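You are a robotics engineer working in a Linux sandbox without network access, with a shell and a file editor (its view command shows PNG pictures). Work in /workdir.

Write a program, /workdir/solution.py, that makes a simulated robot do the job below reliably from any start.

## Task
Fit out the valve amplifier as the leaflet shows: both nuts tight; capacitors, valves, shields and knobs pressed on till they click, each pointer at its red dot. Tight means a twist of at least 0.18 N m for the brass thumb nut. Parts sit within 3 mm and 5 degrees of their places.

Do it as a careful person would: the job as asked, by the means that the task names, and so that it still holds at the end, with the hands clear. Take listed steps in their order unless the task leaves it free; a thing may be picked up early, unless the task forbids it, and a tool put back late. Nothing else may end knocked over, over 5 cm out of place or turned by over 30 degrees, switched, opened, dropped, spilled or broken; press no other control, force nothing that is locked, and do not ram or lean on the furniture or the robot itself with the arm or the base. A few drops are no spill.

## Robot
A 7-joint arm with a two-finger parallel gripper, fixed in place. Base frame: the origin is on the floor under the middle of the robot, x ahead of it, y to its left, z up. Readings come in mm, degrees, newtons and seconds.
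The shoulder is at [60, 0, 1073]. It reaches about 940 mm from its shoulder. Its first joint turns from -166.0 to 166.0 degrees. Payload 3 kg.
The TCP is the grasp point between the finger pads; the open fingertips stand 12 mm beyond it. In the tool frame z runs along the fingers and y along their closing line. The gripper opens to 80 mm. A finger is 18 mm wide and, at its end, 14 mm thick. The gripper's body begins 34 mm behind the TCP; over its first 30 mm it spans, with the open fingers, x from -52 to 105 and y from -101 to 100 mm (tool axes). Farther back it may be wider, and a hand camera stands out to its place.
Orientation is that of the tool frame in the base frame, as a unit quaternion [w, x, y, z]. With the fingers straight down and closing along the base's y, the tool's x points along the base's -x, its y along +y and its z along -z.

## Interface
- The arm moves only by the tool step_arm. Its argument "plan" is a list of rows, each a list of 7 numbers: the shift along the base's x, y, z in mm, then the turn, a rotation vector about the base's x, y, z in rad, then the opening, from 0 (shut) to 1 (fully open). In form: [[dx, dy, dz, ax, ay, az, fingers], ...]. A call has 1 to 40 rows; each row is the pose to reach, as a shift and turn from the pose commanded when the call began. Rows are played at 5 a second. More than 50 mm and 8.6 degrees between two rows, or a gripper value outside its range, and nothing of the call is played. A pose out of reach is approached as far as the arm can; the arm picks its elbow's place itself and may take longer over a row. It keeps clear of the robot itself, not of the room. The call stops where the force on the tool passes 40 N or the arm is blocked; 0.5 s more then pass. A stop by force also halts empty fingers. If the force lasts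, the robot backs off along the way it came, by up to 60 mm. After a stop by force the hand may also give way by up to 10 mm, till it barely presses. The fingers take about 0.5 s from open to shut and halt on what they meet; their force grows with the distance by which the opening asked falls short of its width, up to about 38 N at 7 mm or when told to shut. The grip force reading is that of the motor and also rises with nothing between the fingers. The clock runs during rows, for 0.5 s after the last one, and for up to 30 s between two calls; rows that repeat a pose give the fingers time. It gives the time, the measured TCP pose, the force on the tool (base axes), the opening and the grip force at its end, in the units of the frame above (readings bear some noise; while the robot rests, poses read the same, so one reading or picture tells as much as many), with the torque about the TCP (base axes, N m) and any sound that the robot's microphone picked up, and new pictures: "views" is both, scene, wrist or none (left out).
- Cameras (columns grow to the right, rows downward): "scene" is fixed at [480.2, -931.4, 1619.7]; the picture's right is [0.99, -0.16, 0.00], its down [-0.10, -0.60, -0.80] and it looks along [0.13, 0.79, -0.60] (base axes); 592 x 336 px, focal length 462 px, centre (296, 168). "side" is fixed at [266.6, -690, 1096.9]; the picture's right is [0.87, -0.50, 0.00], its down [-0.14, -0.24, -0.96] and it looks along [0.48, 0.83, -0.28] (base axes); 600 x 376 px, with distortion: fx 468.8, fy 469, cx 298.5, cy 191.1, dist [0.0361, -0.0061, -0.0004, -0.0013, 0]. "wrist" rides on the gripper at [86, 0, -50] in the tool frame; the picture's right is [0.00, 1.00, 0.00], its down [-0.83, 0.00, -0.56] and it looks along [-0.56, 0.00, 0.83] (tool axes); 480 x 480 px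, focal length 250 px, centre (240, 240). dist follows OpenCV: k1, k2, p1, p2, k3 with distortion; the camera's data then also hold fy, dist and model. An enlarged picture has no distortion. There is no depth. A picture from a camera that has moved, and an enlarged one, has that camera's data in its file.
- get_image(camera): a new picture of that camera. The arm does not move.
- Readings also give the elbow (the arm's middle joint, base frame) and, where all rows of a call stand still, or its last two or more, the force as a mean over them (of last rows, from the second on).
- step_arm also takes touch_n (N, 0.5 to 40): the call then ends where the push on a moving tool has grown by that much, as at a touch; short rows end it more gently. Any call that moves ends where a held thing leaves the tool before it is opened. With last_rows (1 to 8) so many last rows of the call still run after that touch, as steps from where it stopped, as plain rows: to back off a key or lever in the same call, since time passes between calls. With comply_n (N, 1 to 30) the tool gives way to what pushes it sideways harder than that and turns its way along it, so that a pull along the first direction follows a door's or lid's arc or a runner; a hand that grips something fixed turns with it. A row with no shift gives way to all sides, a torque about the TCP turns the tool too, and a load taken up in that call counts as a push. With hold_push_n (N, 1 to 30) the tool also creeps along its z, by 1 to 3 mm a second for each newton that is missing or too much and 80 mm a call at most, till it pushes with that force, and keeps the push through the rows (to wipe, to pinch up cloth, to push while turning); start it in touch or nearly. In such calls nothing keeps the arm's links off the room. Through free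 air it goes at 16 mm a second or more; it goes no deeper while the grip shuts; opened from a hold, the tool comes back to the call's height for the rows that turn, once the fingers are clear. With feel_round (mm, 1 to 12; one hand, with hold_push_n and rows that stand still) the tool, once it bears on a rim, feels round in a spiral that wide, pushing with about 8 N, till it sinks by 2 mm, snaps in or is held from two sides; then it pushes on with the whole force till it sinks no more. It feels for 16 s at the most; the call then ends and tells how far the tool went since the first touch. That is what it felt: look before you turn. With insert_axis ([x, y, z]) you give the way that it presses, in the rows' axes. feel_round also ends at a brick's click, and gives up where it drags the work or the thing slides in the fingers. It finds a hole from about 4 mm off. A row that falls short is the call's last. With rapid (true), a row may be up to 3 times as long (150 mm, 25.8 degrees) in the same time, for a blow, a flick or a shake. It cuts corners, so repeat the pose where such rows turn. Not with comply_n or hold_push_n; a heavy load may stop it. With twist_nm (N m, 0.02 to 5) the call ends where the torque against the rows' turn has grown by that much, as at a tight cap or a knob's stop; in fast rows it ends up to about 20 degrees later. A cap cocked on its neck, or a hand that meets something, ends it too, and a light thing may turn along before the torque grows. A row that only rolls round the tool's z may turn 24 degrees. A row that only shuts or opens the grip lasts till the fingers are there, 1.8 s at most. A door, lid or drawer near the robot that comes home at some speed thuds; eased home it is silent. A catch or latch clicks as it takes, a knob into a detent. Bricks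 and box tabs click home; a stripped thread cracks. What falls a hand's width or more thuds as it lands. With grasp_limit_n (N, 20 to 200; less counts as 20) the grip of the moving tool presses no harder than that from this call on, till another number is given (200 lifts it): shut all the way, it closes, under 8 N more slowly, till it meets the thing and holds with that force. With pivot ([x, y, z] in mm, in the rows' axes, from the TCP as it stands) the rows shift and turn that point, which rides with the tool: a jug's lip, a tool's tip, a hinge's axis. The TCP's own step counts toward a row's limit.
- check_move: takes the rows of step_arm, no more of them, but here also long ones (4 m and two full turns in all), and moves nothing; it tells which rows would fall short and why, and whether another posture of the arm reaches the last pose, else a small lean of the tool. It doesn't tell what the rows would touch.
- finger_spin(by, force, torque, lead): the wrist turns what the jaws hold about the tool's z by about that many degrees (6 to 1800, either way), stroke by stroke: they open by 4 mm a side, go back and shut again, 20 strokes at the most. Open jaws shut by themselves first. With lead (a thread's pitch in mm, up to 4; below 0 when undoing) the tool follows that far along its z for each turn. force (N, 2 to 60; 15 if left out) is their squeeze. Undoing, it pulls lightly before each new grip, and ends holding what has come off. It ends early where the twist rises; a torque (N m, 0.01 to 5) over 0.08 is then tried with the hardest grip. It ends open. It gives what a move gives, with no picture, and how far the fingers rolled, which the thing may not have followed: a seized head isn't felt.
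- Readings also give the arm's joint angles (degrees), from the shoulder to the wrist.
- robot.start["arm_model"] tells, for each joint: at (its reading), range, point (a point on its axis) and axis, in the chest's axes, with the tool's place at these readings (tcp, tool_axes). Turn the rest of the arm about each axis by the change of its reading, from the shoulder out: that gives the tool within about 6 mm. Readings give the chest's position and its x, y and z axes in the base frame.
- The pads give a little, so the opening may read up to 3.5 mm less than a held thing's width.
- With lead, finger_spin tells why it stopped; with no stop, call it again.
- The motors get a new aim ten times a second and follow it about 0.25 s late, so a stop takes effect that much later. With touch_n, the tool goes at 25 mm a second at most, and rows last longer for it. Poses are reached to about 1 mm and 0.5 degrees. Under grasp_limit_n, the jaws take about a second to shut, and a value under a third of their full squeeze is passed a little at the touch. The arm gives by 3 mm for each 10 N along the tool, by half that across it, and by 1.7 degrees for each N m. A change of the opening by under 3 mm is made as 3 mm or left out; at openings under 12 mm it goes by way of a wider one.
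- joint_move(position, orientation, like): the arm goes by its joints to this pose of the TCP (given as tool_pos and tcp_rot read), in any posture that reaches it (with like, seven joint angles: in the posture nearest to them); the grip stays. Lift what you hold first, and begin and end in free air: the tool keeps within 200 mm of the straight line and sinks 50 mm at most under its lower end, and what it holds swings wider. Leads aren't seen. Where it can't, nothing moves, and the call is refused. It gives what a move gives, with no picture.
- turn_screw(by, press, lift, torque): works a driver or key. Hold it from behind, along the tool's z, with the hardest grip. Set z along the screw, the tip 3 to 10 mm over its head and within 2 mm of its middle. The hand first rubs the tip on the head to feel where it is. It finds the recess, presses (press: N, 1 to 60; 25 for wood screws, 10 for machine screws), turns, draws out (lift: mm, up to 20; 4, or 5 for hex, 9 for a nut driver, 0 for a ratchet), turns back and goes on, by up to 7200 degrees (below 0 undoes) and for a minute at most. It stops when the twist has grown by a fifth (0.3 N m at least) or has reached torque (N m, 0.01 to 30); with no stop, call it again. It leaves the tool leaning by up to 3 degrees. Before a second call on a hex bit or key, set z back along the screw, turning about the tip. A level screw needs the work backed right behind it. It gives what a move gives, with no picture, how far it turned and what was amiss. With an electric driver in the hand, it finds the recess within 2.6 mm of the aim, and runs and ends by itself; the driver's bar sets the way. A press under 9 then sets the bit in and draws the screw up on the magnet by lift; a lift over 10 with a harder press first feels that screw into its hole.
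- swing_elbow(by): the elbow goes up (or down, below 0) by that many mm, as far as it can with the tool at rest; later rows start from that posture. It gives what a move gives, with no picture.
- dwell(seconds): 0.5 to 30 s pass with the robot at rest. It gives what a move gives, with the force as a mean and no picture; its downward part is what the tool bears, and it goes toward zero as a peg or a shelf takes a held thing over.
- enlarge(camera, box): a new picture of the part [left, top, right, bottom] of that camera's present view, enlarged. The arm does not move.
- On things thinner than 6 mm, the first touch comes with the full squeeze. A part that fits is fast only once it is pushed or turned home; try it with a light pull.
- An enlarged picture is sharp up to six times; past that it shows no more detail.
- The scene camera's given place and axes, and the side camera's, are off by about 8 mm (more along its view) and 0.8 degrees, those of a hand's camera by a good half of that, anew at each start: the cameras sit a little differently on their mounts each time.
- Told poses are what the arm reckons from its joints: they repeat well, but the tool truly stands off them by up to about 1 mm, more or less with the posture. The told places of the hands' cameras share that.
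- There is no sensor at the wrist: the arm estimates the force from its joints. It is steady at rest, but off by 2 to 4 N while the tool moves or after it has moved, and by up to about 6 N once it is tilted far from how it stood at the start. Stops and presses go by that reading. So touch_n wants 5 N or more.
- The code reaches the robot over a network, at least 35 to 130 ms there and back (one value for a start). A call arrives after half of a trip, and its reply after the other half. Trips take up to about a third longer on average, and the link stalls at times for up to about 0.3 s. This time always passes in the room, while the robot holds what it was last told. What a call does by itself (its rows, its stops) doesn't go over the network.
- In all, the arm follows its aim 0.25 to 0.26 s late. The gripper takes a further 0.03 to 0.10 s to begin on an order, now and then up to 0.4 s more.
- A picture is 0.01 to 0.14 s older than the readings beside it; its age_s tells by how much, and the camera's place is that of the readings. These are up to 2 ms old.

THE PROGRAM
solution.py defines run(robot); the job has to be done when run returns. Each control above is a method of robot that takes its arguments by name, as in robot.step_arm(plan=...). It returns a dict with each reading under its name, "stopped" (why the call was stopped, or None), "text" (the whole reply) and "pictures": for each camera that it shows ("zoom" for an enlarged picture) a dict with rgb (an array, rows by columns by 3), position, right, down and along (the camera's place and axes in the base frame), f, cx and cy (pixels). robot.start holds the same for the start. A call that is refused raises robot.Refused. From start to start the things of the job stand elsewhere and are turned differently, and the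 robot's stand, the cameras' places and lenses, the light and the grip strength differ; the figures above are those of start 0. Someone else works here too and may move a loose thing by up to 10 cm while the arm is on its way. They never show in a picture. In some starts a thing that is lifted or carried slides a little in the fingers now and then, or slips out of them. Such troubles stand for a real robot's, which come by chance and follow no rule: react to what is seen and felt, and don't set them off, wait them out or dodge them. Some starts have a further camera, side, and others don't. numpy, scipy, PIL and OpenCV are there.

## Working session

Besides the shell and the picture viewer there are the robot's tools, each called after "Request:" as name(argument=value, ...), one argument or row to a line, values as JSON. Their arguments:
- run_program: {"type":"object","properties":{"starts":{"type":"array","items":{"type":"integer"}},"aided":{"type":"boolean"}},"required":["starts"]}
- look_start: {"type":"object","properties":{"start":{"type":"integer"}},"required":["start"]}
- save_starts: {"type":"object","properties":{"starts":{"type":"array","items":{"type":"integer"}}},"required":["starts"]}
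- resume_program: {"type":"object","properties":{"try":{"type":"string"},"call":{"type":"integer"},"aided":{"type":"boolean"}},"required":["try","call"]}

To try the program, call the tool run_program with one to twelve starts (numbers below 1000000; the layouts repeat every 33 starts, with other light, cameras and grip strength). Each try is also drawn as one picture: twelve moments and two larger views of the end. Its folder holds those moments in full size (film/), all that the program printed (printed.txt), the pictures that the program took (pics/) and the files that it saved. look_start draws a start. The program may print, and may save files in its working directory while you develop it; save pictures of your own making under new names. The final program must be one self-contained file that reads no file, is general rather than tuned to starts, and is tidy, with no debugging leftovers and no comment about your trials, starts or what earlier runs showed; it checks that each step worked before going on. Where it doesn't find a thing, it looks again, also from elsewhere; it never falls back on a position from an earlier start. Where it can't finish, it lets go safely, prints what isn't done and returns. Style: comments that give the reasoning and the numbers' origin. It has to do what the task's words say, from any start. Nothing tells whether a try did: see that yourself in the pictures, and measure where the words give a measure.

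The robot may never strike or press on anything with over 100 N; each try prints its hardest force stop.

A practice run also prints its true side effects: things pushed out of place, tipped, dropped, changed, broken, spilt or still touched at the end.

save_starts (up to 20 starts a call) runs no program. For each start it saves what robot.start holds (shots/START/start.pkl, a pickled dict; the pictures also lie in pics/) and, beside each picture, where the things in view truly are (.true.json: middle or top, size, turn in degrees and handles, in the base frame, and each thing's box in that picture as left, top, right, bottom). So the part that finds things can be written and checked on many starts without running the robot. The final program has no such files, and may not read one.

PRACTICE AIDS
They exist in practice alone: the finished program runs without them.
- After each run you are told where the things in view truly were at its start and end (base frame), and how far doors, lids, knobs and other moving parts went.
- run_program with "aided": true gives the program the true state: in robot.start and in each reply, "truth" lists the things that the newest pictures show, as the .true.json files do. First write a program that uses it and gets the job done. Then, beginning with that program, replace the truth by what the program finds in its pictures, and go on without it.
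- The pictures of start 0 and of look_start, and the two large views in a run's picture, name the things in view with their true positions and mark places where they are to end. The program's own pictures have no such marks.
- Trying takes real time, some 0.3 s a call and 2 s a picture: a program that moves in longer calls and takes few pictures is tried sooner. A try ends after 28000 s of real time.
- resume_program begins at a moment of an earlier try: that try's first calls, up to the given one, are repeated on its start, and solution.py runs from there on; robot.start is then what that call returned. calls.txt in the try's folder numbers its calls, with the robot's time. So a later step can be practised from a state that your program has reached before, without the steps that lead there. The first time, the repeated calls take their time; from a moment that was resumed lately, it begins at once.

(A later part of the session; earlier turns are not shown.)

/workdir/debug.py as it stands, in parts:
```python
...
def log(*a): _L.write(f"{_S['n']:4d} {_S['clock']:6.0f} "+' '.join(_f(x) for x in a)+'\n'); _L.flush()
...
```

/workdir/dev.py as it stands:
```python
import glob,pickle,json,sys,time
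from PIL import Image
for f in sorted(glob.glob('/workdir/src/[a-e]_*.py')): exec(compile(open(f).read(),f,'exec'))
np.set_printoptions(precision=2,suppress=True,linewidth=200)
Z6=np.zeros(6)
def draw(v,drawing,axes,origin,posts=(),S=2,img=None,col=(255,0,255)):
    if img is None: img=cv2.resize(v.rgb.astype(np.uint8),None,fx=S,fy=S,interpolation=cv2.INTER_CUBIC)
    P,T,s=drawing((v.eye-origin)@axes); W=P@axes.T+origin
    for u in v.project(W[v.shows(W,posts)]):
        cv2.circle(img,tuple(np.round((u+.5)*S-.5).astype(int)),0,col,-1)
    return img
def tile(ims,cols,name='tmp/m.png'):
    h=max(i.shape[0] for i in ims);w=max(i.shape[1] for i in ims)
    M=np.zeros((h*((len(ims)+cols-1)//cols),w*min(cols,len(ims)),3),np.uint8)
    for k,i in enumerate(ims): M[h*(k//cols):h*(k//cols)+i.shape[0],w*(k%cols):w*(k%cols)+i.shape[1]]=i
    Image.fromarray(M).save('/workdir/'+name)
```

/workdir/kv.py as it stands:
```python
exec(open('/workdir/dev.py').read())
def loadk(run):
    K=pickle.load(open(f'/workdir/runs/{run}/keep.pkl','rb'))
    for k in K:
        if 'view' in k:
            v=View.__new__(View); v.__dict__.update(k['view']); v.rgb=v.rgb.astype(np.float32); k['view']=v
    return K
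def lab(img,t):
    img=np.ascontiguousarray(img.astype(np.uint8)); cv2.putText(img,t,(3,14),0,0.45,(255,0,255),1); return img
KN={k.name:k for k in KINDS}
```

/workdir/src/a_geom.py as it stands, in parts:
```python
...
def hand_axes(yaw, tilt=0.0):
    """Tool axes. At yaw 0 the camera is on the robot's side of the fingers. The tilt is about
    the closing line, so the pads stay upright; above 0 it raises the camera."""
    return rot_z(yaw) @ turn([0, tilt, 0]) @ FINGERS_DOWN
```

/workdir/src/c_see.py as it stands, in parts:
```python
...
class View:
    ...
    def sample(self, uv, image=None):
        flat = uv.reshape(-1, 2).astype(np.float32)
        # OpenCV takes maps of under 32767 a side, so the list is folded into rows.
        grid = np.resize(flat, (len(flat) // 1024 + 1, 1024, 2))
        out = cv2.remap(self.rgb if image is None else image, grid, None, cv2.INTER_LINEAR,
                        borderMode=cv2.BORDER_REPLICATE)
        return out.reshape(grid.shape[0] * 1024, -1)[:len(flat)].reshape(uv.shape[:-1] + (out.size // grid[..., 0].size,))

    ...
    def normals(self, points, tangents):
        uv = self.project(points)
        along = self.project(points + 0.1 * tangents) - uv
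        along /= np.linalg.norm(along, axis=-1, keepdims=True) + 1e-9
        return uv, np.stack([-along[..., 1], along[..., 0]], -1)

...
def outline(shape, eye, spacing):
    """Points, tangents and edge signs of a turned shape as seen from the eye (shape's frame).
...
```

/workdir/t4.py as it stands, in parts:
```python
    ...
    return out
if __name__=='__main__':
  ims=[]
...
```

```bash
cd /workdir; for s in 1 2 5 10; do echo == $s; grep -n -B7 -A3 -E "TROUBLE|FAILED" runs/017_start$s/log.txt | grep -v found | cut -d' ' -f2- | cut -c1-170 | head -70; done
```

```text
== 1
 11     50 plan transformer 11.97 -3.26 0
 14     57 close transformer [699.41 -92.76 744.63] [-0.4   0.1   0.05] 0.95 0.78
 16     62 down [0.12 0.05 0.75] 0.28 [ 0.   -0.11 -0.  ] None
 17     63 gripped 56.90 45.00 [0.3, 0.4, 0.7]
 18     63 held transformer [ 0.05 -0.21 -0.49] 0.81 56.90
 19     64 lifted 56.90
 19     64 bring 12.99 0.24
 20     66 TROUBLE the arm was stopped on its way (stopped in row 5: the held thing left the tool; the commanded pose is now the measured one)
 25     74 plan transformer 12.47 -23.19 0
 28     80 close transformer [698.98 -92.05 744.22] [-0.45  0.02  0.09] 0.93 0.80
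--
122    377 plan thumb nut 18.58 -16.29 0
125    381 close thumb nut [ 566.98 -197.33  744.01] [ 0.08  0.18 -0.04] 0.99 0.99
127    385 down [ 0.34  0.42 -0.2 ] 0.08 [ 0.15 -0.21 -0.  ] None
128    387 gripped 26.00 44.90 [-0.7, -0.9, -0.7]
129    387 held thumb nut [-0.52 -0.09  0.66] 1.00 26.00
130    388 lifted 26.00
130    388 bring 25.00 29.98
131    390 TROUBLE the arm was stopped on its way (stopped in row 5: the held thing left the tool; the commanded pose is now the measured one)
136    398 plan thumb nut 25.00 -12.53 0
139    404 close thumb nut [ 577.7  -163.48  743.08] [-3.2   1.02 -0.03] 0.69 0.29
141    411 TROUBLE the thumb nut is not where it was
143    411 plan thumb nut 25.00 -12.41 0
146    416 close thumb nut [ 578.43 -162.74  742.68] [-2.98  0.78 -0.04] 0.57 0.50
148    420 down [ 0.5  -0.06  0.42] 0.24 [-0.08 -0.35  0.  ] None
--
185    520 over [-0.52  0.04  0.66] 0.14 [-0.19  0.26 -0.  ] [0.3, 0.3, -0.6]
186    521 lowered 12.46 [-1.1, 0.5, 4.0] True False
187    523 pressed {'hold_push_n': 20} 10.86 [0.9, -1.0, 19.8] False None
188    525 pressed {'hold_push_n': 30} 9.66 [6.9, 0.9, 28.9] False None
189    537 pressed {'hold_push_n': 30, 'feel_round': 3} 3.38 [-1.3, -0.3, 1.4] False stopped in row 8: it sank and bears again, or is held from two sides; the commanded p
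189    537 eased 3.38 [-1.3, -0.3, 1.4]
192    540 seat capacitor [-0.09  1.03  0.58] 0.28 
192    540 FAILED capacitor (62, -30)
192    540 plan capacitor 10.38 25.60 -20
195    546 close capacitor [705.  552.7 744.9] [ 0.39  0.1  -0.01] 0.97 0.78
197    550 down [0.43 0.71 0.52] -0.25 [ -0.05 -20.19   0.01] None
--
384    870 pressed {'hold_push_n': 30, 'feel_round': 3} -0.88 [1.5, -0.5, 0.8] True stopped in row 8: it sank and bears again, or is held from two sides; the commanded po
384    870 eased -0.88 [1.5, -0.5, 0.8]
387    872 seat shield [-1.15 -0.29 -0.01] 0.99 
387    872 DONE shield (-66, 125)
387    872 plan knob 14.38 12.61 0
390    878 close knob [498.5  -95.98 744.25] [-0.12  0.38 -0.02] 1.00 0.17
392    886 TROUBLE the knob is not where it was
394    886 plan knob 14.28 12.59 0
397    892 close knob [498.35 -95.89 744.29] [-0.39  0.65 -0.02] 1.00 0.16
399    900 TROUBLE the knob is not where it was
401    900 plan knob 14.38 12.64 0
404    906 close knob [497.98 -96.17 744.76] [-0.73 -0.06 -0.06] 0.98 0.14
406    913 TROUBLE the knob is not where it was
408    913 plan knob 14.02 12.64 0
411    919 close knob [498.42 -95.9  744.31] [-0.61  0.31 -0.02] 1.00 0.15
413    927 TROUBLE the knob is not where it was
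== 2
 69    165 close clamp disc [ 671.62 -348.08  744.47] [-0.47  0.06 -0.01] 0.99 0.93
 71    169 down [ 0.42 -0.15  0.05] 0.14 [0.22 0.05 0.  ] None
 72    170 gripped 38.60 36.80 [0.1, 0.2, 0.7]
 73    170 held clamp disc [ 0.29 -0.83  0.3 ] 0.98 38.60
 74    172 lifted 38.60
 74    172 bring 25.00 16.02
 75    174 HEARD ['heard: thud', 'stopped in row 8: the held thing left the tool; the commanded pose is now the measured one']
 75    174 TROUBLE the arm was stopped on its way (stopped in row 8: the held thing left the tool; the commanded pose is now the measured one)
 80    181 plan clamp disc 25.00 -24.56 0
 83    187 close clamp disc [ 672.1  -347.01  745.09] [-0.28  0.33 -0.06] 0.97 0.94
--
188    657 over [-0.11  0.41 -0.2 ] 0.23 [-0.06 -4.97  0.  ] [0.2, 0.5, -0.4]
189    658 lowered 12.10 [0.2, 0.6, 0.7] True False
190    660 pressed {'hold_push_n': 20} 11.10 [0.8, 0.8, 19.4] False None
191    662 pressed {'hold_push_n': 30} 9.00 [4.1, 3.9, 28.4] False None
192    677 pressed {'hold_push_n': 30, 'feel_round': 3} 3.35 [0.9, -1.5, 0.0] False stopped in row 8: it sank and bears again, or is held from two sides; the commanded po
192    677 eased 3.35 [0.9, -1.5, 0.0]
195    680 seat capacitor [-0.66  0.68 -1.47] 0.33 
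195    680 FAILED capacitor (62, 30)
195    680 plan power valve 13.60 27.57 0
198    684 close power valve [683.53 259.08 745.5 ] [-0.59 -0.39 -0.01] 0.83 0.60
200    689 down [-0.4   0.89  0.72] -0.17 [-0.33  0.08 -0.  ] None
--
326    904 eased -0.24 [0.6, -1.4, 0.1]
329    907 seat shield [ 0.11  0.04 -0.16] 0.96 
329    907 DONE shield (-66, 19)
329    907 plan shield 13.46 39.16 -5
332    913 close shield [547.25 331.12 744.99] [-0.3   0.3  -0.05] 0.95 0.99
334    917 down [ 0.81 -0.44 -0.41] 0.04 [ 0.04 -5.01 -0.  ] None
335    918 gripped 30.00 3.90 [-0.4, -1.0, -1.2]
336    920 TROUBLE the fingers shut to 44.5 mm, not on a shield
338    920 plan shield 13.46 44.58 -5
341    924 close shield [547.12 403.21 744.99] [-0.08  0.45 -0.07] 0.95 0.97
343    929 down [0.44 0.36 0.5 ] 0.01 [-0.24 -5.11  0.01] None
--
377   1002 pressed {'hold_push_n': 30, 'feel_round': 3} -2.06 [0.2, 3.0, -0.9] True stopped in row 8: it sank and bears again, or is held from two sides; the commanded po
377   1002 eased -2.06 [0.2, 3.0, -0.9]
380   1006 seat shield [-0.88 -0.4  -0.71] 0.91 
380   1006 DONE shield (-66, 125)
380   1006 plan knob 13.79 20.93 0
383   1012 close knob [ 563.7  -212.64  744.61] [8.49 8.61 0.  ] 0.17 0.00
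385   1020 TROUBLE the knob is not where it was
387   1020 plan knob 13.79 -25.70 0
390   1025 close knob [ 553.22 -292.27  744.67] [-0.61  0.95 -0.05] 0.98 0.76
390   1025 pointer -21.65 13.79 -29.35 0
== 5
150    577 over [ 0.53 -0.79  0.13] 0.01 [-0.11 -0.46  0.  ] [-0.7, -2.1, 1.5]
151    578 lowered 11.63 [-0.6, -2.0, 2.5] True False
152    581 pressed {'hold_push_n': 20} 10.53 [1.4, -1.7, 19.9] False None
153    583 pressed {'hold_push_n': 30} 8.63 [6.1, -3.4, 28.5] False None
154    597 pressed {'hold_push_n': 30, 'feel_round': 3} 2.66 [-2.8, -2.0, 1.9] False stopped in row 8: it sank and bears again, or is held from two sides; the commanded p
154    597 eased 2.66 [-2.8, -2.0, 1.9]
157    600 seat capacitor [ 1.35 -1.05 -3.34] 0.33 
157    600 FAILED capacitor (62, -30)
157    600 plan capacitor 15.43 29.64 0
160    606 close capacitor [708.27 448.12 743.97] [ 0.4   0.58 -0.03] 0.99 0.93
162    610 down [ 0.11  0.28 -0.06] -0.09 [ 0.22 -0.06 -0.  ] None
163    612 gripped 23.80 38.90 [-0.2, -2.3, 1.9]
164    612 held capacitor [-0.69  0.07 -0.14] 0.87 23.80
165    614 lifted 23.80
165    614 bring 11.84 23.46
166    617 HEARD ['heard: thud', 'stopped in row 12: the held thing left the tool; the commanded pose is now the measured one']
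166    617 TROUBLE the arm was stopped on its way (stopped in row 12: the held thing left the tool; the commanded pose is now the measured one)
185    694 TROUBLE no capacitor is to be seen
201    766 TROUBLE no capacitor is to be seen
217    839 TROUBLE no capacitor is to be seen
== 10
178    628 over [-0.16  0.56  0.5 ] 0.05 [ -0.03 -20.18   0.  ] [1.4, 0.8, -0.8]
179    630 lowered 11.80 [-0.1, 1.1, 0.8] True False
180    632 pressed {'hold_push_n': 20} 10.80 [2.9, 0.2, 19.2] False None
181    634 pressed {'hold_push_n': 30} 9.40 [6.2, -1.3, 28.9] False None
182    639 pressed {'hold_push_n': 30, 'feel_round': 3} 3.42 [-1.1, 0.0, 0.3] False stopped in row 8: it sank and bears again, or is held from two sides; the commanded po
182    639 eased 3.42 [-1.1, 0.0, 0.3]
185    642 seat capacitor [ 2.16  0.29 -2.36] 0.38 
185    642 FAILED capacitor (62, 30)
185    642 plan power valve 17.82 35.46 0
188    647 close power valve [667.36 357.93 745.12] [ 1.12  1.35 -0.01] 0.86 0.62
190    652 down [-0.09  0.14 -0.36] 0.07 [-0.25 -0.04  0.  ] None
--
337    915 pressed {'hold_push_n': 30, 'feel_round': 3} 1.34 [3.0, -0.2, 2.1] True stopped in row 8: it sank and bears again, or is held from two sides; the commanded pos
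337    915 eased 1.34 [3.0, -0.2, 2.1]
339    918 HEARD ['heard: pop']
340    918 seat shield [1.09 1.56 0.05] 0.26 
340    918 DONE shield (-66, 72)
340    918 plan shield 17.06 51.80 0
343    925 close shield [525.75 497.59 744.53] [-3.7  -2.36  0.  ] 0.20 0.02
344    926 TROUBLE the arm was stopped on its way (stopped in row 3: the held thing left the tool; the commanded pose is now the measured one)
347    930 HEARD ['heard: thud, thud']
360    995 TROUBLE no shield is to be seen
376   1066 TROUBLE no shield is to be seen
392   1137 TROUBLE no shield is to be seen
```

```bash
cd /workdir && for s in 1 2 5 10; do echo == $s; grep -E "calibrated|rib|spun|HEARD|REACH" runs/017_start$s/log.txt | cut -c1-150; done
```

```text
== 1
   7     26 calibrated [ 2.13 -2.77 -4.98  0.67 -0.19 -0.56] [613.42 171.52 791.62  -0.28] 0.92
 108    268 spun 49.42 -130.30 None ['chest axes: [[1.0, 0.0, 0.0], [0.0, 1.0, 0.0], [0.0, 0.0, 1.0]]', 'fingers rolled: 1040.0', 'strokes: 7']
 109    329 spun 46.93 -130.57 None ['chest axes: [[1.0, 0.0, 0.0], [0.0, 1.0, 0.0], [0.0, 0.0, 1.0]]', 'fingers rolled: 900.0', 'strokes: 6']
 110    363 spun 46.61 60.09 the twist at the wrist rose to the torque asked for ['fingers rolled: 209.0', 'strokes: 4', 'stopped: the twist at the wr
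 114    370 rib -34.91 43.03 8.18 0.29 26.00
 116    371 rib -40.96 42.97 9.55 0.29 25.80
 118    372 rib -46.67 43.00 -23.66 0.16 25.60
 160    486 spun 42.36 79.13 the force on the tool passed its limit at 40 N (the readings are from after the stop); the commanded pose is now the meas
 164    493 rib -15.17 46.73 7.96 0.53 25.80
 166    494 rib -20.87 44.17 -36.76 0.53 25.80
 168    495 rib -27.18 47.76 78.92 0.51 25.80
== 2
   7     27 calibrated [ 1.71  5.76 -7.57 -0.56  0.36 -0.12] [666.86  13.89 791.51   0.83] 0.92
  75    174 HEARD ['heard: thud', 'stopped in row 8: the held thing left the tool; the commanded pose is now the measured one']
 112    294 spun 46.08 -134.46 None ['chest axes: [[1.0, 0.0, 0.0], [0.0, 1.0, 0.0], [0.0, 0.0, 1.0]]', 'fingers rolled: 1030.0', 'strokes: 7']
 113    354 spun 43.37 -135.18 None ['chest axes: [[1.0, 0.0, 0.0], [0.0, 1.0, 0.0], [0.0, 0.0, 1.0]]', 'fingers rolled: 900.0', 'strokes: 6']
 114    388 spun 43.28 26.82 the twist at the wrist rose to the torque asked for ['fingers rolled: 234.0', 'strokes: 4', 'stopped: the twist at the wr
 118    395 rib -48.41 43.09 141.25 0.18 26.20
 120    396 rib -54.62 43.19 109.93 0.31 26.20
 122    398 rib -60.83 42.85 104.85 0.14 26.00
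 141    487 spun 48.43 -114.40 None ['chest axes: [[1.0, 0.0, 0.0], [0.0, 1.0, 0.0], [0.0, 0.0, 1.0]]', 'fingers rolled: 1030.0', 'strokes: 7']
 142    548 spun 45.93 -115.01 None ['chest axes: [[1.0, 0.0, 0.0], [0.0, 1.0, 0.0], [0.0, 0.0, 1.0]]', 'fingers rolled: 900.0', 'strokes: 6']
 143    582 spun 45.13 71.03 the twist at the wrist rose to the torque asked for ['fingers rolled: 209.0', 'strokes: 4', 'stopped: the twist at the wr
 147    589 rib -28.71 42.83 47.35 0.55 25.80
 149    590 rib -35.02 42.81 43.60 0.58 26.20
 151    592 rib -41.11 42.75 77.63 0.28 26.20
== 5
   7     26 calibrated [-0.44  4.11 -5.97  0.05  0.03 -0.27] [601.35  62.43 791.02  -2.78] 0.92
  94    252 spun 45.82 -140.85 None ['chest axes: [[1.0, 0.0, 0.0], [0.0, 1.0, 0.0], [0.0, 0.0, 1.0]]', 'fingers rolled: 1040.0', 'strokes: 7']
  95    312 spun 43.72 -141.36 None ['chest axes: [[1.0, 0.0, 0.0], [0.0, 1.0, 0.0], [0.0, 0.0, 1.0]]', 'fingers rolled: 900.0', 'strokes: 6']
  96    346 spun 42.52 48.77 the twist at the wrist rose to the torque asked for ['fingers rolled: 208.0', 'strokes: 4', 'stopped: the twist at the wr
 100    353 rib -45.80 42.77 11.79 0.29 25.70
 102    354 rib -50.31 42.74 -26.54 0.16 25.70
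 104    356 rib -57.80 42.79 -81.96 0.17 26.10
 123    446 spun 46.32 -119.23 None ['chest axes: [[1.0, 0.0, 0.0], [0.0, 1.0, 0.0], [0.0, 0.0, 1.0]]', 'fingers rolled: 1040.0', 'strokes: 7']
 124    507 spun 44.32 -109.69 None ['chest axes: [[1.0, 0.0, 0.0], [0.0, 1.0, 0.0], [0.0, 0.0, 1.0]]', 'fingers rolled: 890.0', 'strokes: 6']
 125    540 spun 43.92 77.41 the twist at the wrist rose to the torque asked for ['fingers rolled: 209.0', 'strokes: 4', 'stopped: the twist at the wr
 129    548 rib -23.54 42.94 175.86 0.64 25.70
 131    549 rib -30.27 43.02 168.87 0.58 26.10
 133    551 rib -36.00 43.04 -167.51 0.48 26.10
 166    617 HEARD ['heard: thud', 'stopped in row 12: the held thing left the tool; the commanded pose is now the measured one']
== 10
   7     26 calibrated [ 0.99 -1.05  9.7  -0.   -0.02 -0.2 ] [685.69 108.26 791.31   6.47] 0.93
  94    250 spun 47.04 -125.49 None ['chest axes: [[1.0, 0.0, 0.0], [0.0, 1.0, 0.0], [0.0, 0.0, 1.0]]', 'fingers rolled: 1030.0', 'strokes: 7']
  95    310 spun 45.54 -126.00 None ['chest axes: [[1.0, 0.0, 0.0], [0.0, 1.0, 0.0], [0.0, 0.0, 1.0]]', 'fingers rolled: 900.0', 'strokes: 6']
  96    344 spun 45.84 47.39 the twist at the wrist rose to the torque asked for ['fingers rolled: 231.0', 'strokes: 4', 'stopped: the twist at the wr
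 100    351 rib -39.52 43.34 39.31 0.17 26.20
 102    352 rib -46.01 43.63 17.96 0.16 26.30
 104    354 rib -52.21 43.40 -75.85 0.21 26.10
 123    444 spun 47.63 -97.06 None ['chest axes: [[1.0, 0.0, 0.0], [0.0, 1.0, 0.0], [0.0, 0.0, 1.0]]', 'fingers rolled: 1020.0', 'strokes: 7']
 124    504 spun 45.53 -96.90 None ['chest axes: [[1.0, 0.0, 0.0], [0.0, 1.0, 0.0], [0.0, 0.0, 1.0]]', 'fingers rolled: 900.0', 'strokes: 6']
 125    537 spun 44.83 74.79 the twist at the wrist rose to the torque asked for ['fingers rolled: 235.0', 'strokes: 4', 'stopped: the twist at the wr
 129    543 rib -21.09 43.19 -91.60 0.66 26.00
 131    545 rib -27.18 42.95 -87.53 0.60 26.30
 133    546 rib -33.46 42.92 -84.94 0.37 26.30
 339    918 HEARD ['heard: pop']
 347    930 HEARD ['heard: thud, thud']
```

```bash
cd /workdir && cat > sumlog.py <<'EOF'
import sys,re
for run in sys.argv[1:]:
    print('==',run); cur=[]
    for l in open(f'runs/{run}/log.txt'):
        w=l.split(); 
        if len(w)<3: continue
        t=w[2]; r=' '.join(w[3:])
        num=lambda s:[float(x) for x in re.findall(r'-?\d+\.?\d*',s)]
        if t=='plan': cur=[w[0],r.split()[0][:5],'t%s'%w[-1],'r%s'%w[-3][:4]]
        elif t=='held': cur.append('h(%.1f %.1f %.1f|%.2f)'%tuple(num(r)[:4]))
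        elif t=='lowered': cur.append('L%.1f'%num(r)[0])
        elif t=='pressed': cur.append('P%.1f%s'%(num(r[r.index('}'):])[0],'*' if 'True' in r else ''))
        elif t=='seat': cur.append('s'+str(num(r)).replace(',',''))
        elif t in('DONE','FAILED','TROUBLE'): print(' '.join(cur),t[:4]); cur=[]
EOF
python3 sumlog.py 017_start1 017_start2 017_start10 | grep -v -E "trans|clamp|thumb"
```

```text
== 017_start1
172 capac t0 r15.1 h(-0.9 0.7 -0.2|0.93) h(-0.9 0.7 -0.2|0.93) L12.5 P10.9 P9.7 P3.4 s[-0.09 1.03 0.58 0.28] FAIL
192 capac t-20 r10.3 h(-1.1 -0.0 0.3|0.87) h(-1.3 0.1 0.7|0.83) L12.2 P11.3 P10.6 P0.5* s[-0.0 0.95 1.75 0.4] DONE
212 power t0 r14.9 h(-0.4 -0.0 -2.8|0.72) h(-1.3 0.4 -0.1|0.77) L7.9 P4.5 P0.4* s[0.16 0.4 -0.48 0.94] DONE
232 power t0 r15.3 h(-1.8 1.2 0.6|0.76) h(-1.2 1.0 -0.6|0.86) L9.1 P5.1 P1.2* s[0.63 0.23 -0.56 0.82] DONE
252 recti t-5 r15.4 h(0.4 -0.1 -3.0|0.78) h(0.4 -0.2 -2.6|0.94) L6.9 P1.2* s[0.65 0.55 0.15 0.82] DONE
271 small t-5 r12.1 h(1.4 -0.2 -4.5|0.98) h(-1.1 0.4 -9.6|0.95) L8.1 P0.1* s[-0.13 0.33 -0.68 0.98] DONE
290 small t0 r11.8 h(-1.4 0.3 3.3|1.00) h(-5.3 1.5 -0.5|0.92) L8.5 P0.5* s[0.17 0.0 -2.01 0.96] DONE
309 small t0 r12.3 h(-2.0 0.9 3.7|0.97) h(-2.3 0.9 3.2|1.00) L7.5 P1.3* s[-0.21 0.16 -1.7 0.94] DONE
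328 shiel t0 r10.7 h(0.5 -0.6 0.1|0.98) h(0.6 -0.7 -0.0|0.99) L0.8 P-0.3* s[-0.64 0.02 -0.07 0.96] DONE
347 shiel t-5 r12.7 h(0.4 -0.3 0.1|0.99) h(0.7 -0.4 -0.0|0.99) L7.7 P7.5 P6.6 P-0.3* s[-1.25 -0.09 -0.11 0.95] DONE
367 shiel t0 r15.6 h(0.6 -0.5 0.2|0.99) h(0.8 -0.6 0.1|1.00) L7.4 P7.3 P6.9 P-0.9* s[-1.15 -0.29 -0.01 0.99] DONE
387 knob t0 r14.3 TROU
394 knob t0 r14.2 TROU
401 knob t0 r14.3 TROU
408 knob t0 r14.0 TROU
== 017_start2
155 capac t0 r15.2 h(-0.8 0.4 -0.1|0.96) h(-0.8 0.4 -0.2|0.96) L12.0 P10.7 P9.7 P-0.2* s[0.69 0.85 1.38 0.28] DONE
175 capac t-5 r13.1 h(-1.2 0.6 -0.1|0.93) h(-1.3 0.7 -0.2|0.86) L12.1 P11.1 P9.0 P3.4 s[-0.66 0.68 -1.47 0.33] FAIL
195 power t0 r13.6 h(0.2 0.5 -1.2|0.93) h(-2.8 1.9 1.0|0.91) L9.3 P1.9* s[0.68 0.22 -0.26 0.89] DONE
214 power t0 r13.0 h(-1.8 2.0 0.3|0.89) h(-3.4 2.5 0.2|0.85) L9.7 P2.1* s[0.28 0.37 -0.87 0.87] DONE
233 recti t0 r12.0 h(-0.7 1.3 -0.5|0.83) h(-1.1 1.4 -2.4|0.83) L9.5 P2.3* s[1.58 -0.34 -1.21 0.87] DONE
252 small t-5 r12.3 h(-4.0 2.4 -1.5|0.86) h(-0.7 0.5 -3.1|0.95) L6.4 P-0.1* s[0.75 0.41 -2.34 0.89] DONE
271 small t0 r10.8 h(-0.6 0.2 0.9|0.76) h(-5.7 2.9 -2.1|0.94) L9.1 P1.5* s[0.24 -0.11 -3.76 0.95] DONE
290 small t0 r14.7 h(1.2 0.4 0.7|0.76) h(-4.7 2.1 2.2|0.82) L6.2 P0.1* s[0.48 -0.44 -2.17 0.88] DONE
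309 shiel t0 r10.7 h(-0.5 -0.2 0.1|0.57) h(0.4 -0.7 0.3|0.63) L7.5 P7.5 P7.5 P-0.2* s[0.11 0.04 -0.16 0.96] DONE
329 shiel t-5 r13.4 TROU
338 shiel t-5 r13.4 h(0.3 -1.2 -4.5|0.60) h(-0.8 0.1 -2.3|0.52) L56.8 P55.5 P7.4 P-1.6* s[-0.44 -0.29 -0.37 0.98] DONE
360 shiel t0 r12.1 h(-0.5 -0.3 0.1|0.92) h(-0.3 -0.4 -0.1|0.94) L7.2 P6.7 P5.0 P-2.1* s[-0.88 -0.4 -0.71 0.91] DONE
380 knob t0 r13.7 TROU
387 knob t0 r13.7 h(-4.8 4.5 3.0|0.98) h(-4.9 4.6 2.6|0.84) L4.8 P3.5* s[0.76 -0.08 -0.28 1.0 0.34] DONE
407 knob t0 r9.31 h(-3.8 2.2 2.2|0.98) h(1.8 -0.5 -11.6|0.76) L3.9 P2.8* s[0.24 0.37 -0.67 0.94 6.93] DONE
427 knob t-15 r5.19 h(-2.0 1.4 2.1|0.92) h(-2.3 1.8 2.5|0.98) L4.1 P3.1* s[0.6 0.39 -0.62 0.93 7.52] DONE
== 017_start10
137 capac t0 r13.0 h(-1.4 0.9 -0.1|0.92) h(-1.3 0.9 -0.2|0.83) L6.7 P0.9* s[1.94 0.39 -0.21 0.81] DONE
165 capac t-20 r11.5 h(-1.2 0.3 0.4|0.87) h(-1.2 0.2 0.5|0.86) L11.8 P10.8 P9.4 P3.4 s[2.16 0.29 -2.36 0.38] FAIL
185 power t0 r17.8 h(-0.1 1.0 1.9|0.63) h(-2.4 1.6 1.1|0.78) L8.0 P2.1* s[1.06 0.44 -0.02 0.96] DONE
204 power t0 r13.0 h(0.7 0.7 -1.8|0.93) h(1.5 0.4 -3.5|0.89) L9.1 P5.1 P0.9* s[0.12 -0.05 -0.8 0.96] DONE
224 recti t0 r12.0 h(0.1 -0.2 -1.6|0.99) h(-1.0 -0.2 -0.3|0.97) L8.4 P5.0 P1.1* s[0.87 0.05 0.32 0.8] DONE
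244 small t-5 r12.7 h(-1.1 0.5 1.2|1.00) h(-2.9 0.8 -2.4|1.00) L7.8 P1.6* s[0.11 0.5 -0.7 0.96] DONE
263 small t-5 r11.7 h(-1.2 0.8 2.5|0.98) h(-2.4 1.2 -0.6|0.98) L9.3 P1.3* s[0.09 0.08 -0.48 0.93] DONE
282 small t0 r13.9 h(-0.7 0.9 1.4|0.95) h(-1.7 1.3 1.6|0.98) L8.0 P1.3* s[0.28 0.1 -0.84 0.95] DONE
301 shiel t0 r10.8 h(-0.4 -0.7 0.0|1.00) h(-0.3 -0.8 -0.0|0.97) L-0.0 P-1.2* s[0.01 0.4 -0.38 0.96] DONE
320 shiel t0 r11.9 h(-0.2 1.2 0.2|0.81) h(-0.5 1.3 0.1|0.84) L8.8 P8.7 P8.7 P1.3* s[1.09 1.56 0.05 0.26] DONE
340 shiel t0 r17.0 TROU
 TROU
 TROU
 TROU
```

```bash
cd /workdir && grep -E "^(33[4-6]) " runs/017_start2/raw.txt | cut -c1-330; echo; grep -E "^(33[7-9]|34[0-4]) " runs/017_start10/raw.txt | cut -c1-330; echo;  grep -E "^(18|19|20|13[01]|159|160) " runs/017_start1/raw.txt | cut -c1-330; grep -E "^(7[45]) " runs/017_start2/raw.txt | cut -c1-200; grep -E "^(16[56]) " runs/017_start5/raw.txt | cut -c1-200; python3 -c "
exec(open('kv.py').read())
ims=[]
for s,sel in ((1,(139,146,150,162,164,390)),(2,(383,395,398,406,415,418,426)),(5,()),(10,(340,))):
    K=loadk(f'017_start{s}')
    ims+=[lab(cv2.resize(k['view'].rgb,(300,300)),f\"{s} {k['n']} {k['tag']}\") for k in K if 'view' in k and (k['n'] in sel or (k['tag']=='trouble' and k['n']<{1:135,2:386,5:170,10:350}[s]))]
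tile(ims,5)"
```

```text
334 917.1 step_arm {'touch_n': 7} [549.2, 329.2, 799.8] F[0.6, 0.4, 0.5] T[0.03, 0.14, 0.07] g39.5 j[22.9, 31.6, 10.1, 121.3, -11.6, 22.9, 2.6] []
335 918.1 step_arm {} [549.6, 329.7, 801.0] F[-0.4, -1.0, -1.2] T[0.2, 0.02, 0.12] g30.0 j[22.8, 31.5, 10.2, 121.2, -11.6, 23.1, 2.6] ['stops so far: 1, the hardest at 40 N', 'stopped in row 1: the force on the tool passed its limit at 40 N (the readings are from after the stop); the commanded pose is now the measured one']
336 919.5 step_arm {} [549.5, 329.9, 801.3] F[-0.4, -0.5, -1.1] T[0.11, 0.04, 0.12] g44.5 j[22.8, 31.5, 10.2, 121.2, -11.5, 23.1, 2.5] ['stops so far: 1, the hardest at 40 N']

337 914.9 step_arm {'insert_axis': [0, 0, -1], 'hold_push_n': 30, 'feel_round': 3} [609.0, 175.4, 847.6] F[3.0, -0.2, 2.1] T[0.15, 0.7, 0.02] g25.0 j[19.6, 23.6, -1.7, 124.1, -1.4, 29.3, 58.0] ['the tool went since the first touch: [-4.2, 1.0, -7.2]', 'heard: snap', 'stopped in row 8: it sank and bears again, or is held from two
338 916.5 step_arm {} [606.8, 172.3, 847.4] F[-7.3, -9.1, 4.5] T[0.44, 0.72, 0.04] g34.2 j[18.9, 23.4, -1.3, 124.2, -0.7, 29.8, 57.1] []
339 918.3 step_arm {} [609.1, 175.7, 876.6] F[0.3, -1.0, -1.5] T[0.0, 0.25, 0.07] g35.9 j[20.8, 20.4, -2.7, 123.3, -3.3, 34.3, 59.5] ['heard: pop']
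340 918.3 enlarge {'camera': 'wrist', 'box': [136, 178, 338, 380]} None FNone TNone gNone jNone ['2.38 times; it has an f, cx and cy of its own']
341 924.8 step_arm {} [531.4, 502.2, 842.3] F[3.9, -2.3, 12.0] T[-0.22, 0.05, 0.05] g41.6 j[33.0, 42.0, 16.2, 93.5, -15.7, 46.4, 4.5] []
342 924.8 get_image {'camera': 'scene'} None FNone TNone gNone jNone ['taken']
343 924.8 enlarge {'camera': 'wrist', 'box': [145, 158, 333, 346]} None FNone TNone gNone jNone ['2.55 times; it has an f, cx and cy of its own']
344 926.3 step_arm {'views': 'wrist'} [529.3, 501.9, 880.0] F[0.3, 0.7, -0.1] T[-0.06, 0.13, 0.1] g40.1 j[31.8, 38.3, 17.8, 93.8, -13.7, 50.2, 3.1] ['stopped in row 3: the held thing left the tool; the commanded pose is now the measured one']

18 62.9 enlarge {'camera': 'wrist', 'box': [91, 201, 361, 471]} None FNone TNone gNone jNone ['1.78 times; it has an f, cx and cy of its own']
19 64.5 step_arm {} [698.3, -93.2, 784.1] F[0.5, 0.4, -4.5] T[-0.06, -0.05, 0.04] g56.9 j[-4.3, 40.9, -4.2, 104.2, 4.8, 35.0, -8.3] []
20 66.0 step_arm {'views': 'wrist'} [698.3, -93.7, 871.3] F[0.9, -0.5, -1.4] T[0.06, 0.16, 0.18] g0.0 j[-3.8, 31.1, -5.0, 105.8, 3.8, 43.2, -7.8] ['stopped in row 5: the held thing left the tool; the commanded pose is now the measured one']
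130 388.3 step_arm {} [566.7, -198.2, 771.3] F[-0.2, 0.5, -1.0] T[0.01, 0.02, 0.0] g26.0 j[-9.5, 31.5, -10.4, 126.4, 14.3, 23.0, -15.4] []
131 389.8 step_arm {'views': 'wrist'} [566.6, -197.2, 864.1] F[0.1, -1.4, 0.8] T[0.2, -0.01, -0.06] g0.0 j[-5.7, 18.7, -15.1, 128.7, 8.3, 33.4, -10.8] ['stopped in row 5: the held thing left the tool; the commanded pose is now the measured one']
159 441.4 step_arm {'touch_n': 7} [670.2, 284.7, 848.9] F[1.5, -0.9, 1.3] T[0.05, 0.11, -0.04] g25.8 j[21.4, 37.4, 4.1, 98.7, -3.9, 43.4, -2.4] ["stopped in row 3: the force on the tool changed by as much as was asked; the commanded pose now lies on the row's line, as far along as the tool got"]
160 486.2 finger_spin {'by': 1080, 'force': 20, 'torque': 0.25, 'lead': 1.0} [672.2, 284.3, 849.1] F[-0.5, 0.9, 1.3] T[0.0, 0.0, 0.08] g33.4 j[10.6, 38.9, 16.2, 98.1, -14.8, 44.2, -45.2] ['stops so far: 1, the hardest at 40 N', 'stopped: the force on the tool passed its limit at 40 N (the readings are from after the stop); the c
74 171.8 step_arm {} [673.1, -349.6, 769.3] F[0.5, 0.1, -1.1] T[0.05, 0.17, 0.03] g38.6 j[-3.9, 58.2, -32.5, 84.1, 36.9, 49.0, -24.4] []
75 173.7 step_arm {'views': 'wrist'} [673.6, -346.3, 880.7] F[-0.2, -1.0, -1.2] T[0.13, -0.03, 0.09] g0.0 j[0.5, 47.4, -38.3, 87.3, 32.6, 57.2, -22.5] ['heard: thud', 'stopped in row 8: the held thing
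165 613.7 step_arm {} [707.6, 449.9, 801.5] F[-2.2, -2.7, 0.5] T[0.28, -0.19, -0.06] g23.8 j[31.2, 68.0, 7.2, 50.2, -8.0, 62.5, 8.1] []
166 616.7 step_arm {'views': 'wrist'} [694.5, 344.9, 912.3] F[-0.1, -1.3, 0.4] T[0.14, -0.02, -0.03] g0.0 j[22.4, 40.5, 7.8, 83.2, -5.7, 56.4, 3.6] ['heard: thud', 'stopped in row 12: the held thing l
```

View /workdir/tmp/m.png

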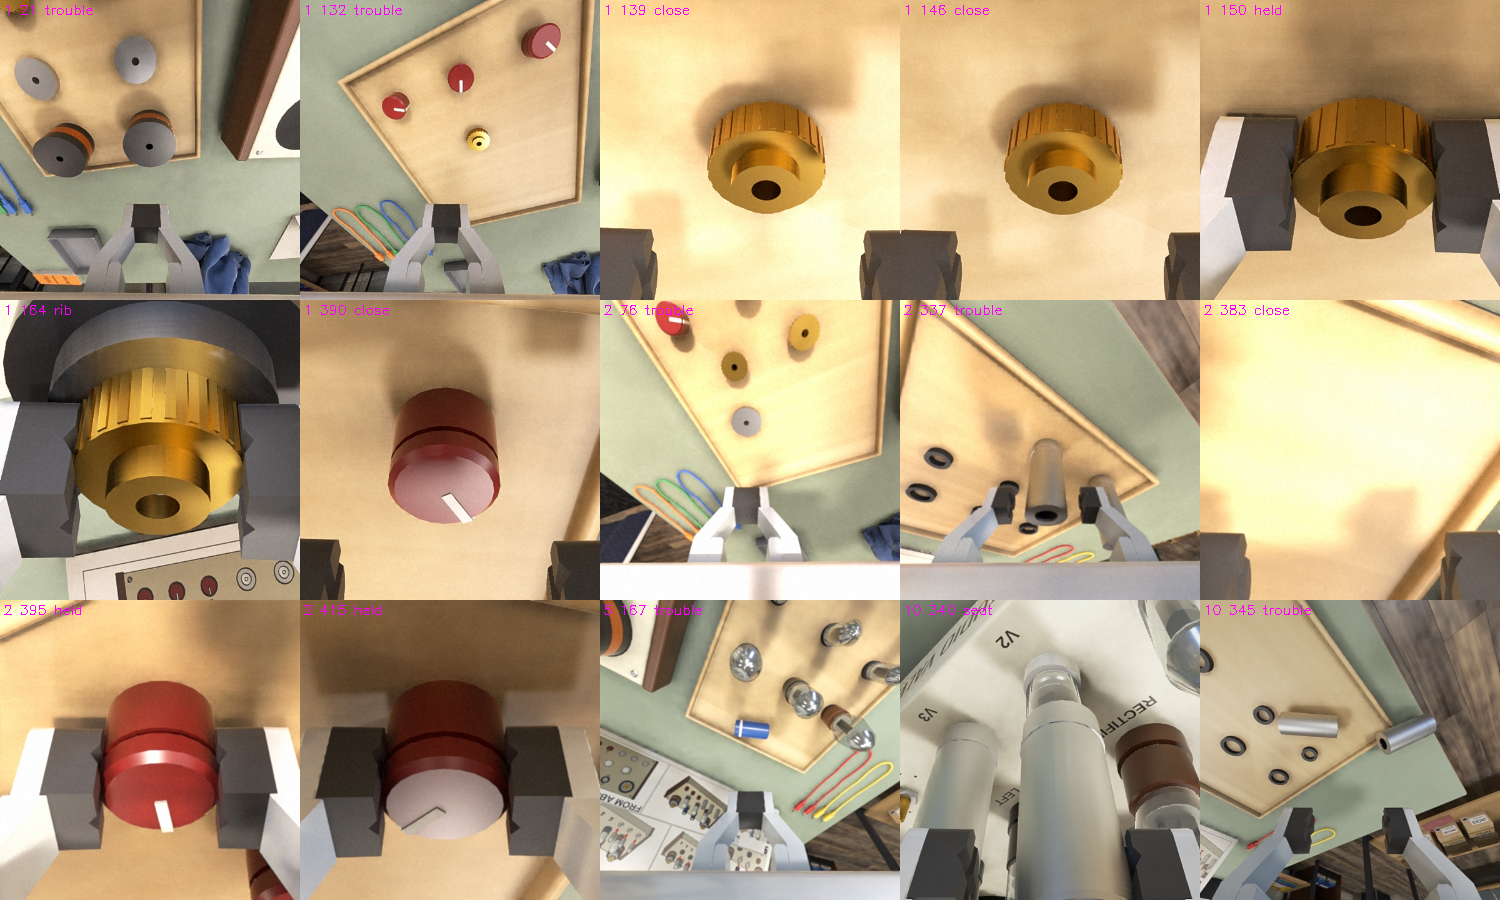

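```bash
cd /workdir && cat >> kv.py <<'EOF'
def kpose(k):
    v=k['view']
    if k['tag']=='held':
        return v.tool_axes@hand_axes(0,k['tilt']).T, v.tcp+v.tool_axes@k['foot']
    return np.eye(3),k['foot']
EOF
python3 -c "
exec(open('kv.py').read())
ims=[]
K=loadk('017_start10')
for kind in ('power valve','rectifier','small valve'):
  for tag in ('close','held','seat'):
    k=[k for k in K if k.get('kind')==kind and k['tag']==tag][-1]
    A,o=kpose(k); ims.append(draw(k['view'],lambda e:outline(KN[kind].shape,e,1.5),A,o,S=1))
tile(ims,3)"
```

```text
(no output)
```

View /workdir/tmp/m.png

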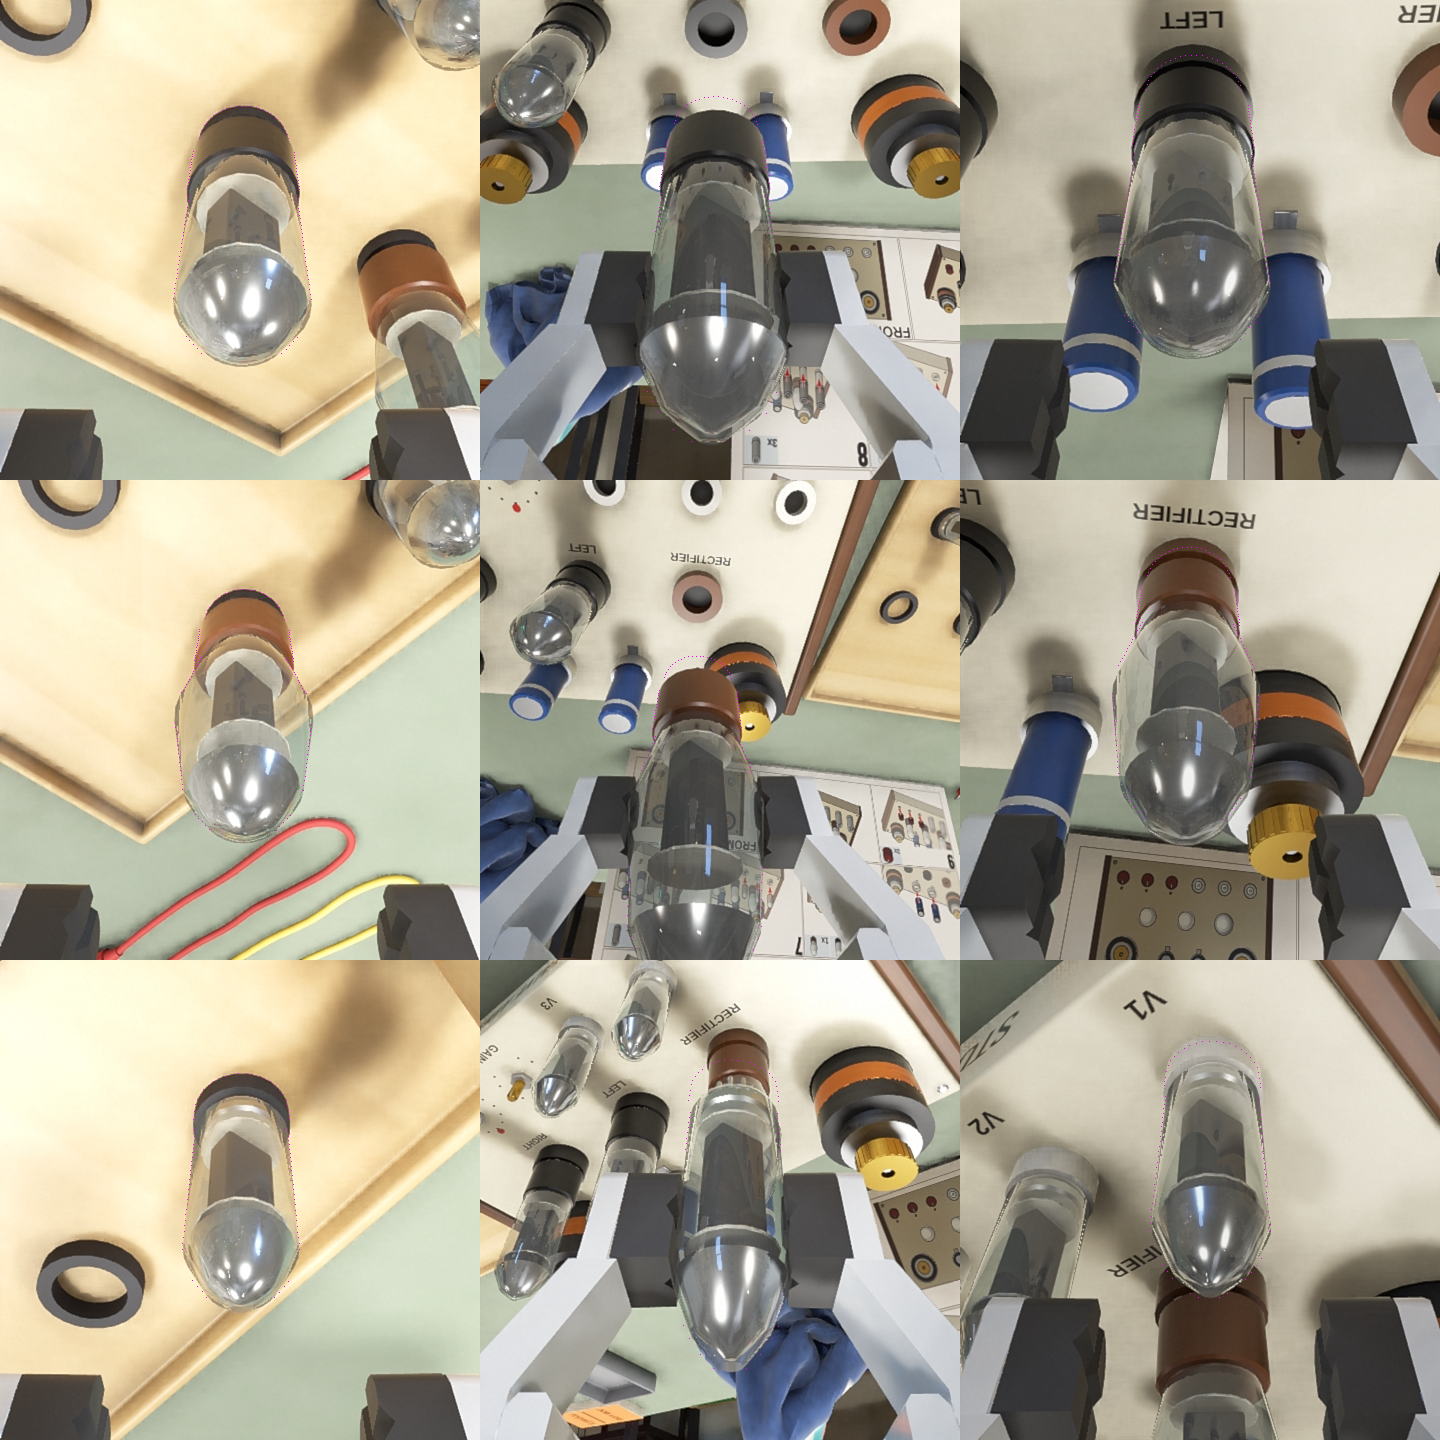

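```bash
cd /workdir && cat > t9.py <<'EOF'
exec(open('kv.py').read())
K=[k for r in ('014_start0','017_start1','017_start2','017_start10','017_start5') for k in loadk(r) if 'kind' in k]
def maps(kind,tags,R=22,Z0=-3,Z1=None,st=.2):
    Z1=KN[kind].height+6
    r,z=np.meshgrid(np.arange(0,R,st),np.arange(Z1,Z0,-st)); rim=0;fl=0;n=0
    for k in K:
        if k['kind']!=kind or k['tag'] not in tags: continue
        v=k['view'];A,o=kpose(k); eye=(v.eye-o)@A; f=math.atan2(eye[1],eye[0]); rho=math.hypot(*eye[:2])
        g=cv2.GaussianBlur(np.sqrt(v.rgb),(0,0),1.0); acc=0
        for a in f+np.radians(np.arange(-75,76,7.5)):
            P=np.dstack([r*np.cos(a),r*np.sin(a),z])@A.T+o; T=np.array([-np.sin(a),np.cos(a),0])@A.T
            uv,nn=v.normals(P,T); acc=acc+v.sample(uv+nn,g)-v.sample(uv-nn,g)
        rim=rim+np.linalg.norm(acc,axis=2)/21
        for s in(-1,1):
            a=f+s*np.arccos(r/rho); P=np.dstack([r*np.cos(a),r*np.sin(a),z])@A.T+o
            uv,nn=v.normals(P,A[:,2]); fl=fl+np.sqrt(np.linalg.norm(v.sample(uv+nn,g)-v.sample(uv-nn,g),axis=2))
        n+=1
    def im(m): 
        m=np.clip(m/np.percentile(m,99.7),0,1); I=cv2.resize(np.dstack([m*255]*3).astype(np.uint8),None,fx=2,fy=2)
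        for zz in range(0,int(Z1),5):
            y=int((Z1-zz)/st*2); cv2.line(I,(0,y),(5,y),(255,255,0)); cv2.putText(I,str(zz),(6,y+4),0,.35,(255,255,0))
        for rr in range(5,R,5): cv2.line(I,(int(rr/st*2),0),(int(rr/st*2),8),(255,255,0))
        for row in KN[kind].shape: cv2.circle(I,(int(row[0]/st*2),int((Z1-row[1])/st*2)),2,(255,0,0),-1)
        return I
    from scipy.ndimage import maximum_filter
    pk=(rim==maximum_filter(rim,15))&(r>2); idx=np.argsort(-rim[pk])[:9]
    print(kind,n,[(round(float(a),1),round(float(b),1),round(float(c/n),2)) for a,b,c in zip(r[pk][idx],z[pk][idx],rim[pk][idx])])
    return [im(rim),im(fl)]
if __name__=='__main__':
    ims=[]
    for kind in sys.argv[2:]: ims+=maps(kind,sys.argv[1].split(','))
    tile(ims,8)
EOF
python3 t9.py held,seat 'power valve' rectifier 'small valve'
```

```text
power valve 24 [(15.4, 9.6, 2.47), (15.8, 30.0, 2.23), (14.4, 0.2, 1.95), (12.0, 26.8, 1.85), (12.0, 35.4, 1.44), (12.4, 64.4, 1.17), (16.6, -1.6, 1.15), (14.2, 69.6, 1.12), (9.4, 42.0, 0.81)]
rectifier 12 [(14.0, -0.4, 2.1), (15.6, 30.0, 1.95), (15.0, 9.2, 1.92), (13.6, 33.6, 1.51), (11.4, 35.8, 1.46), (9.4, 23.6, 1.32), (16.6, -1.6, 1.23), (8.6, 67.6, 1.11), (11.2, 69.6, 1.08)]
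small valve 27 [(10.0, 7.8, 1.43), (8.8, 40.4, 1.38), (11.0, -0.0, 1.38), (21.0, 35.0, 0.91), (3.6, 37.0, 0.9), (21.0, 31.8, 0.84), (9.6, 15.0, 0.71), (6.6, 18.8, 0.7), (10.6, 44.8, 0.6)]
```

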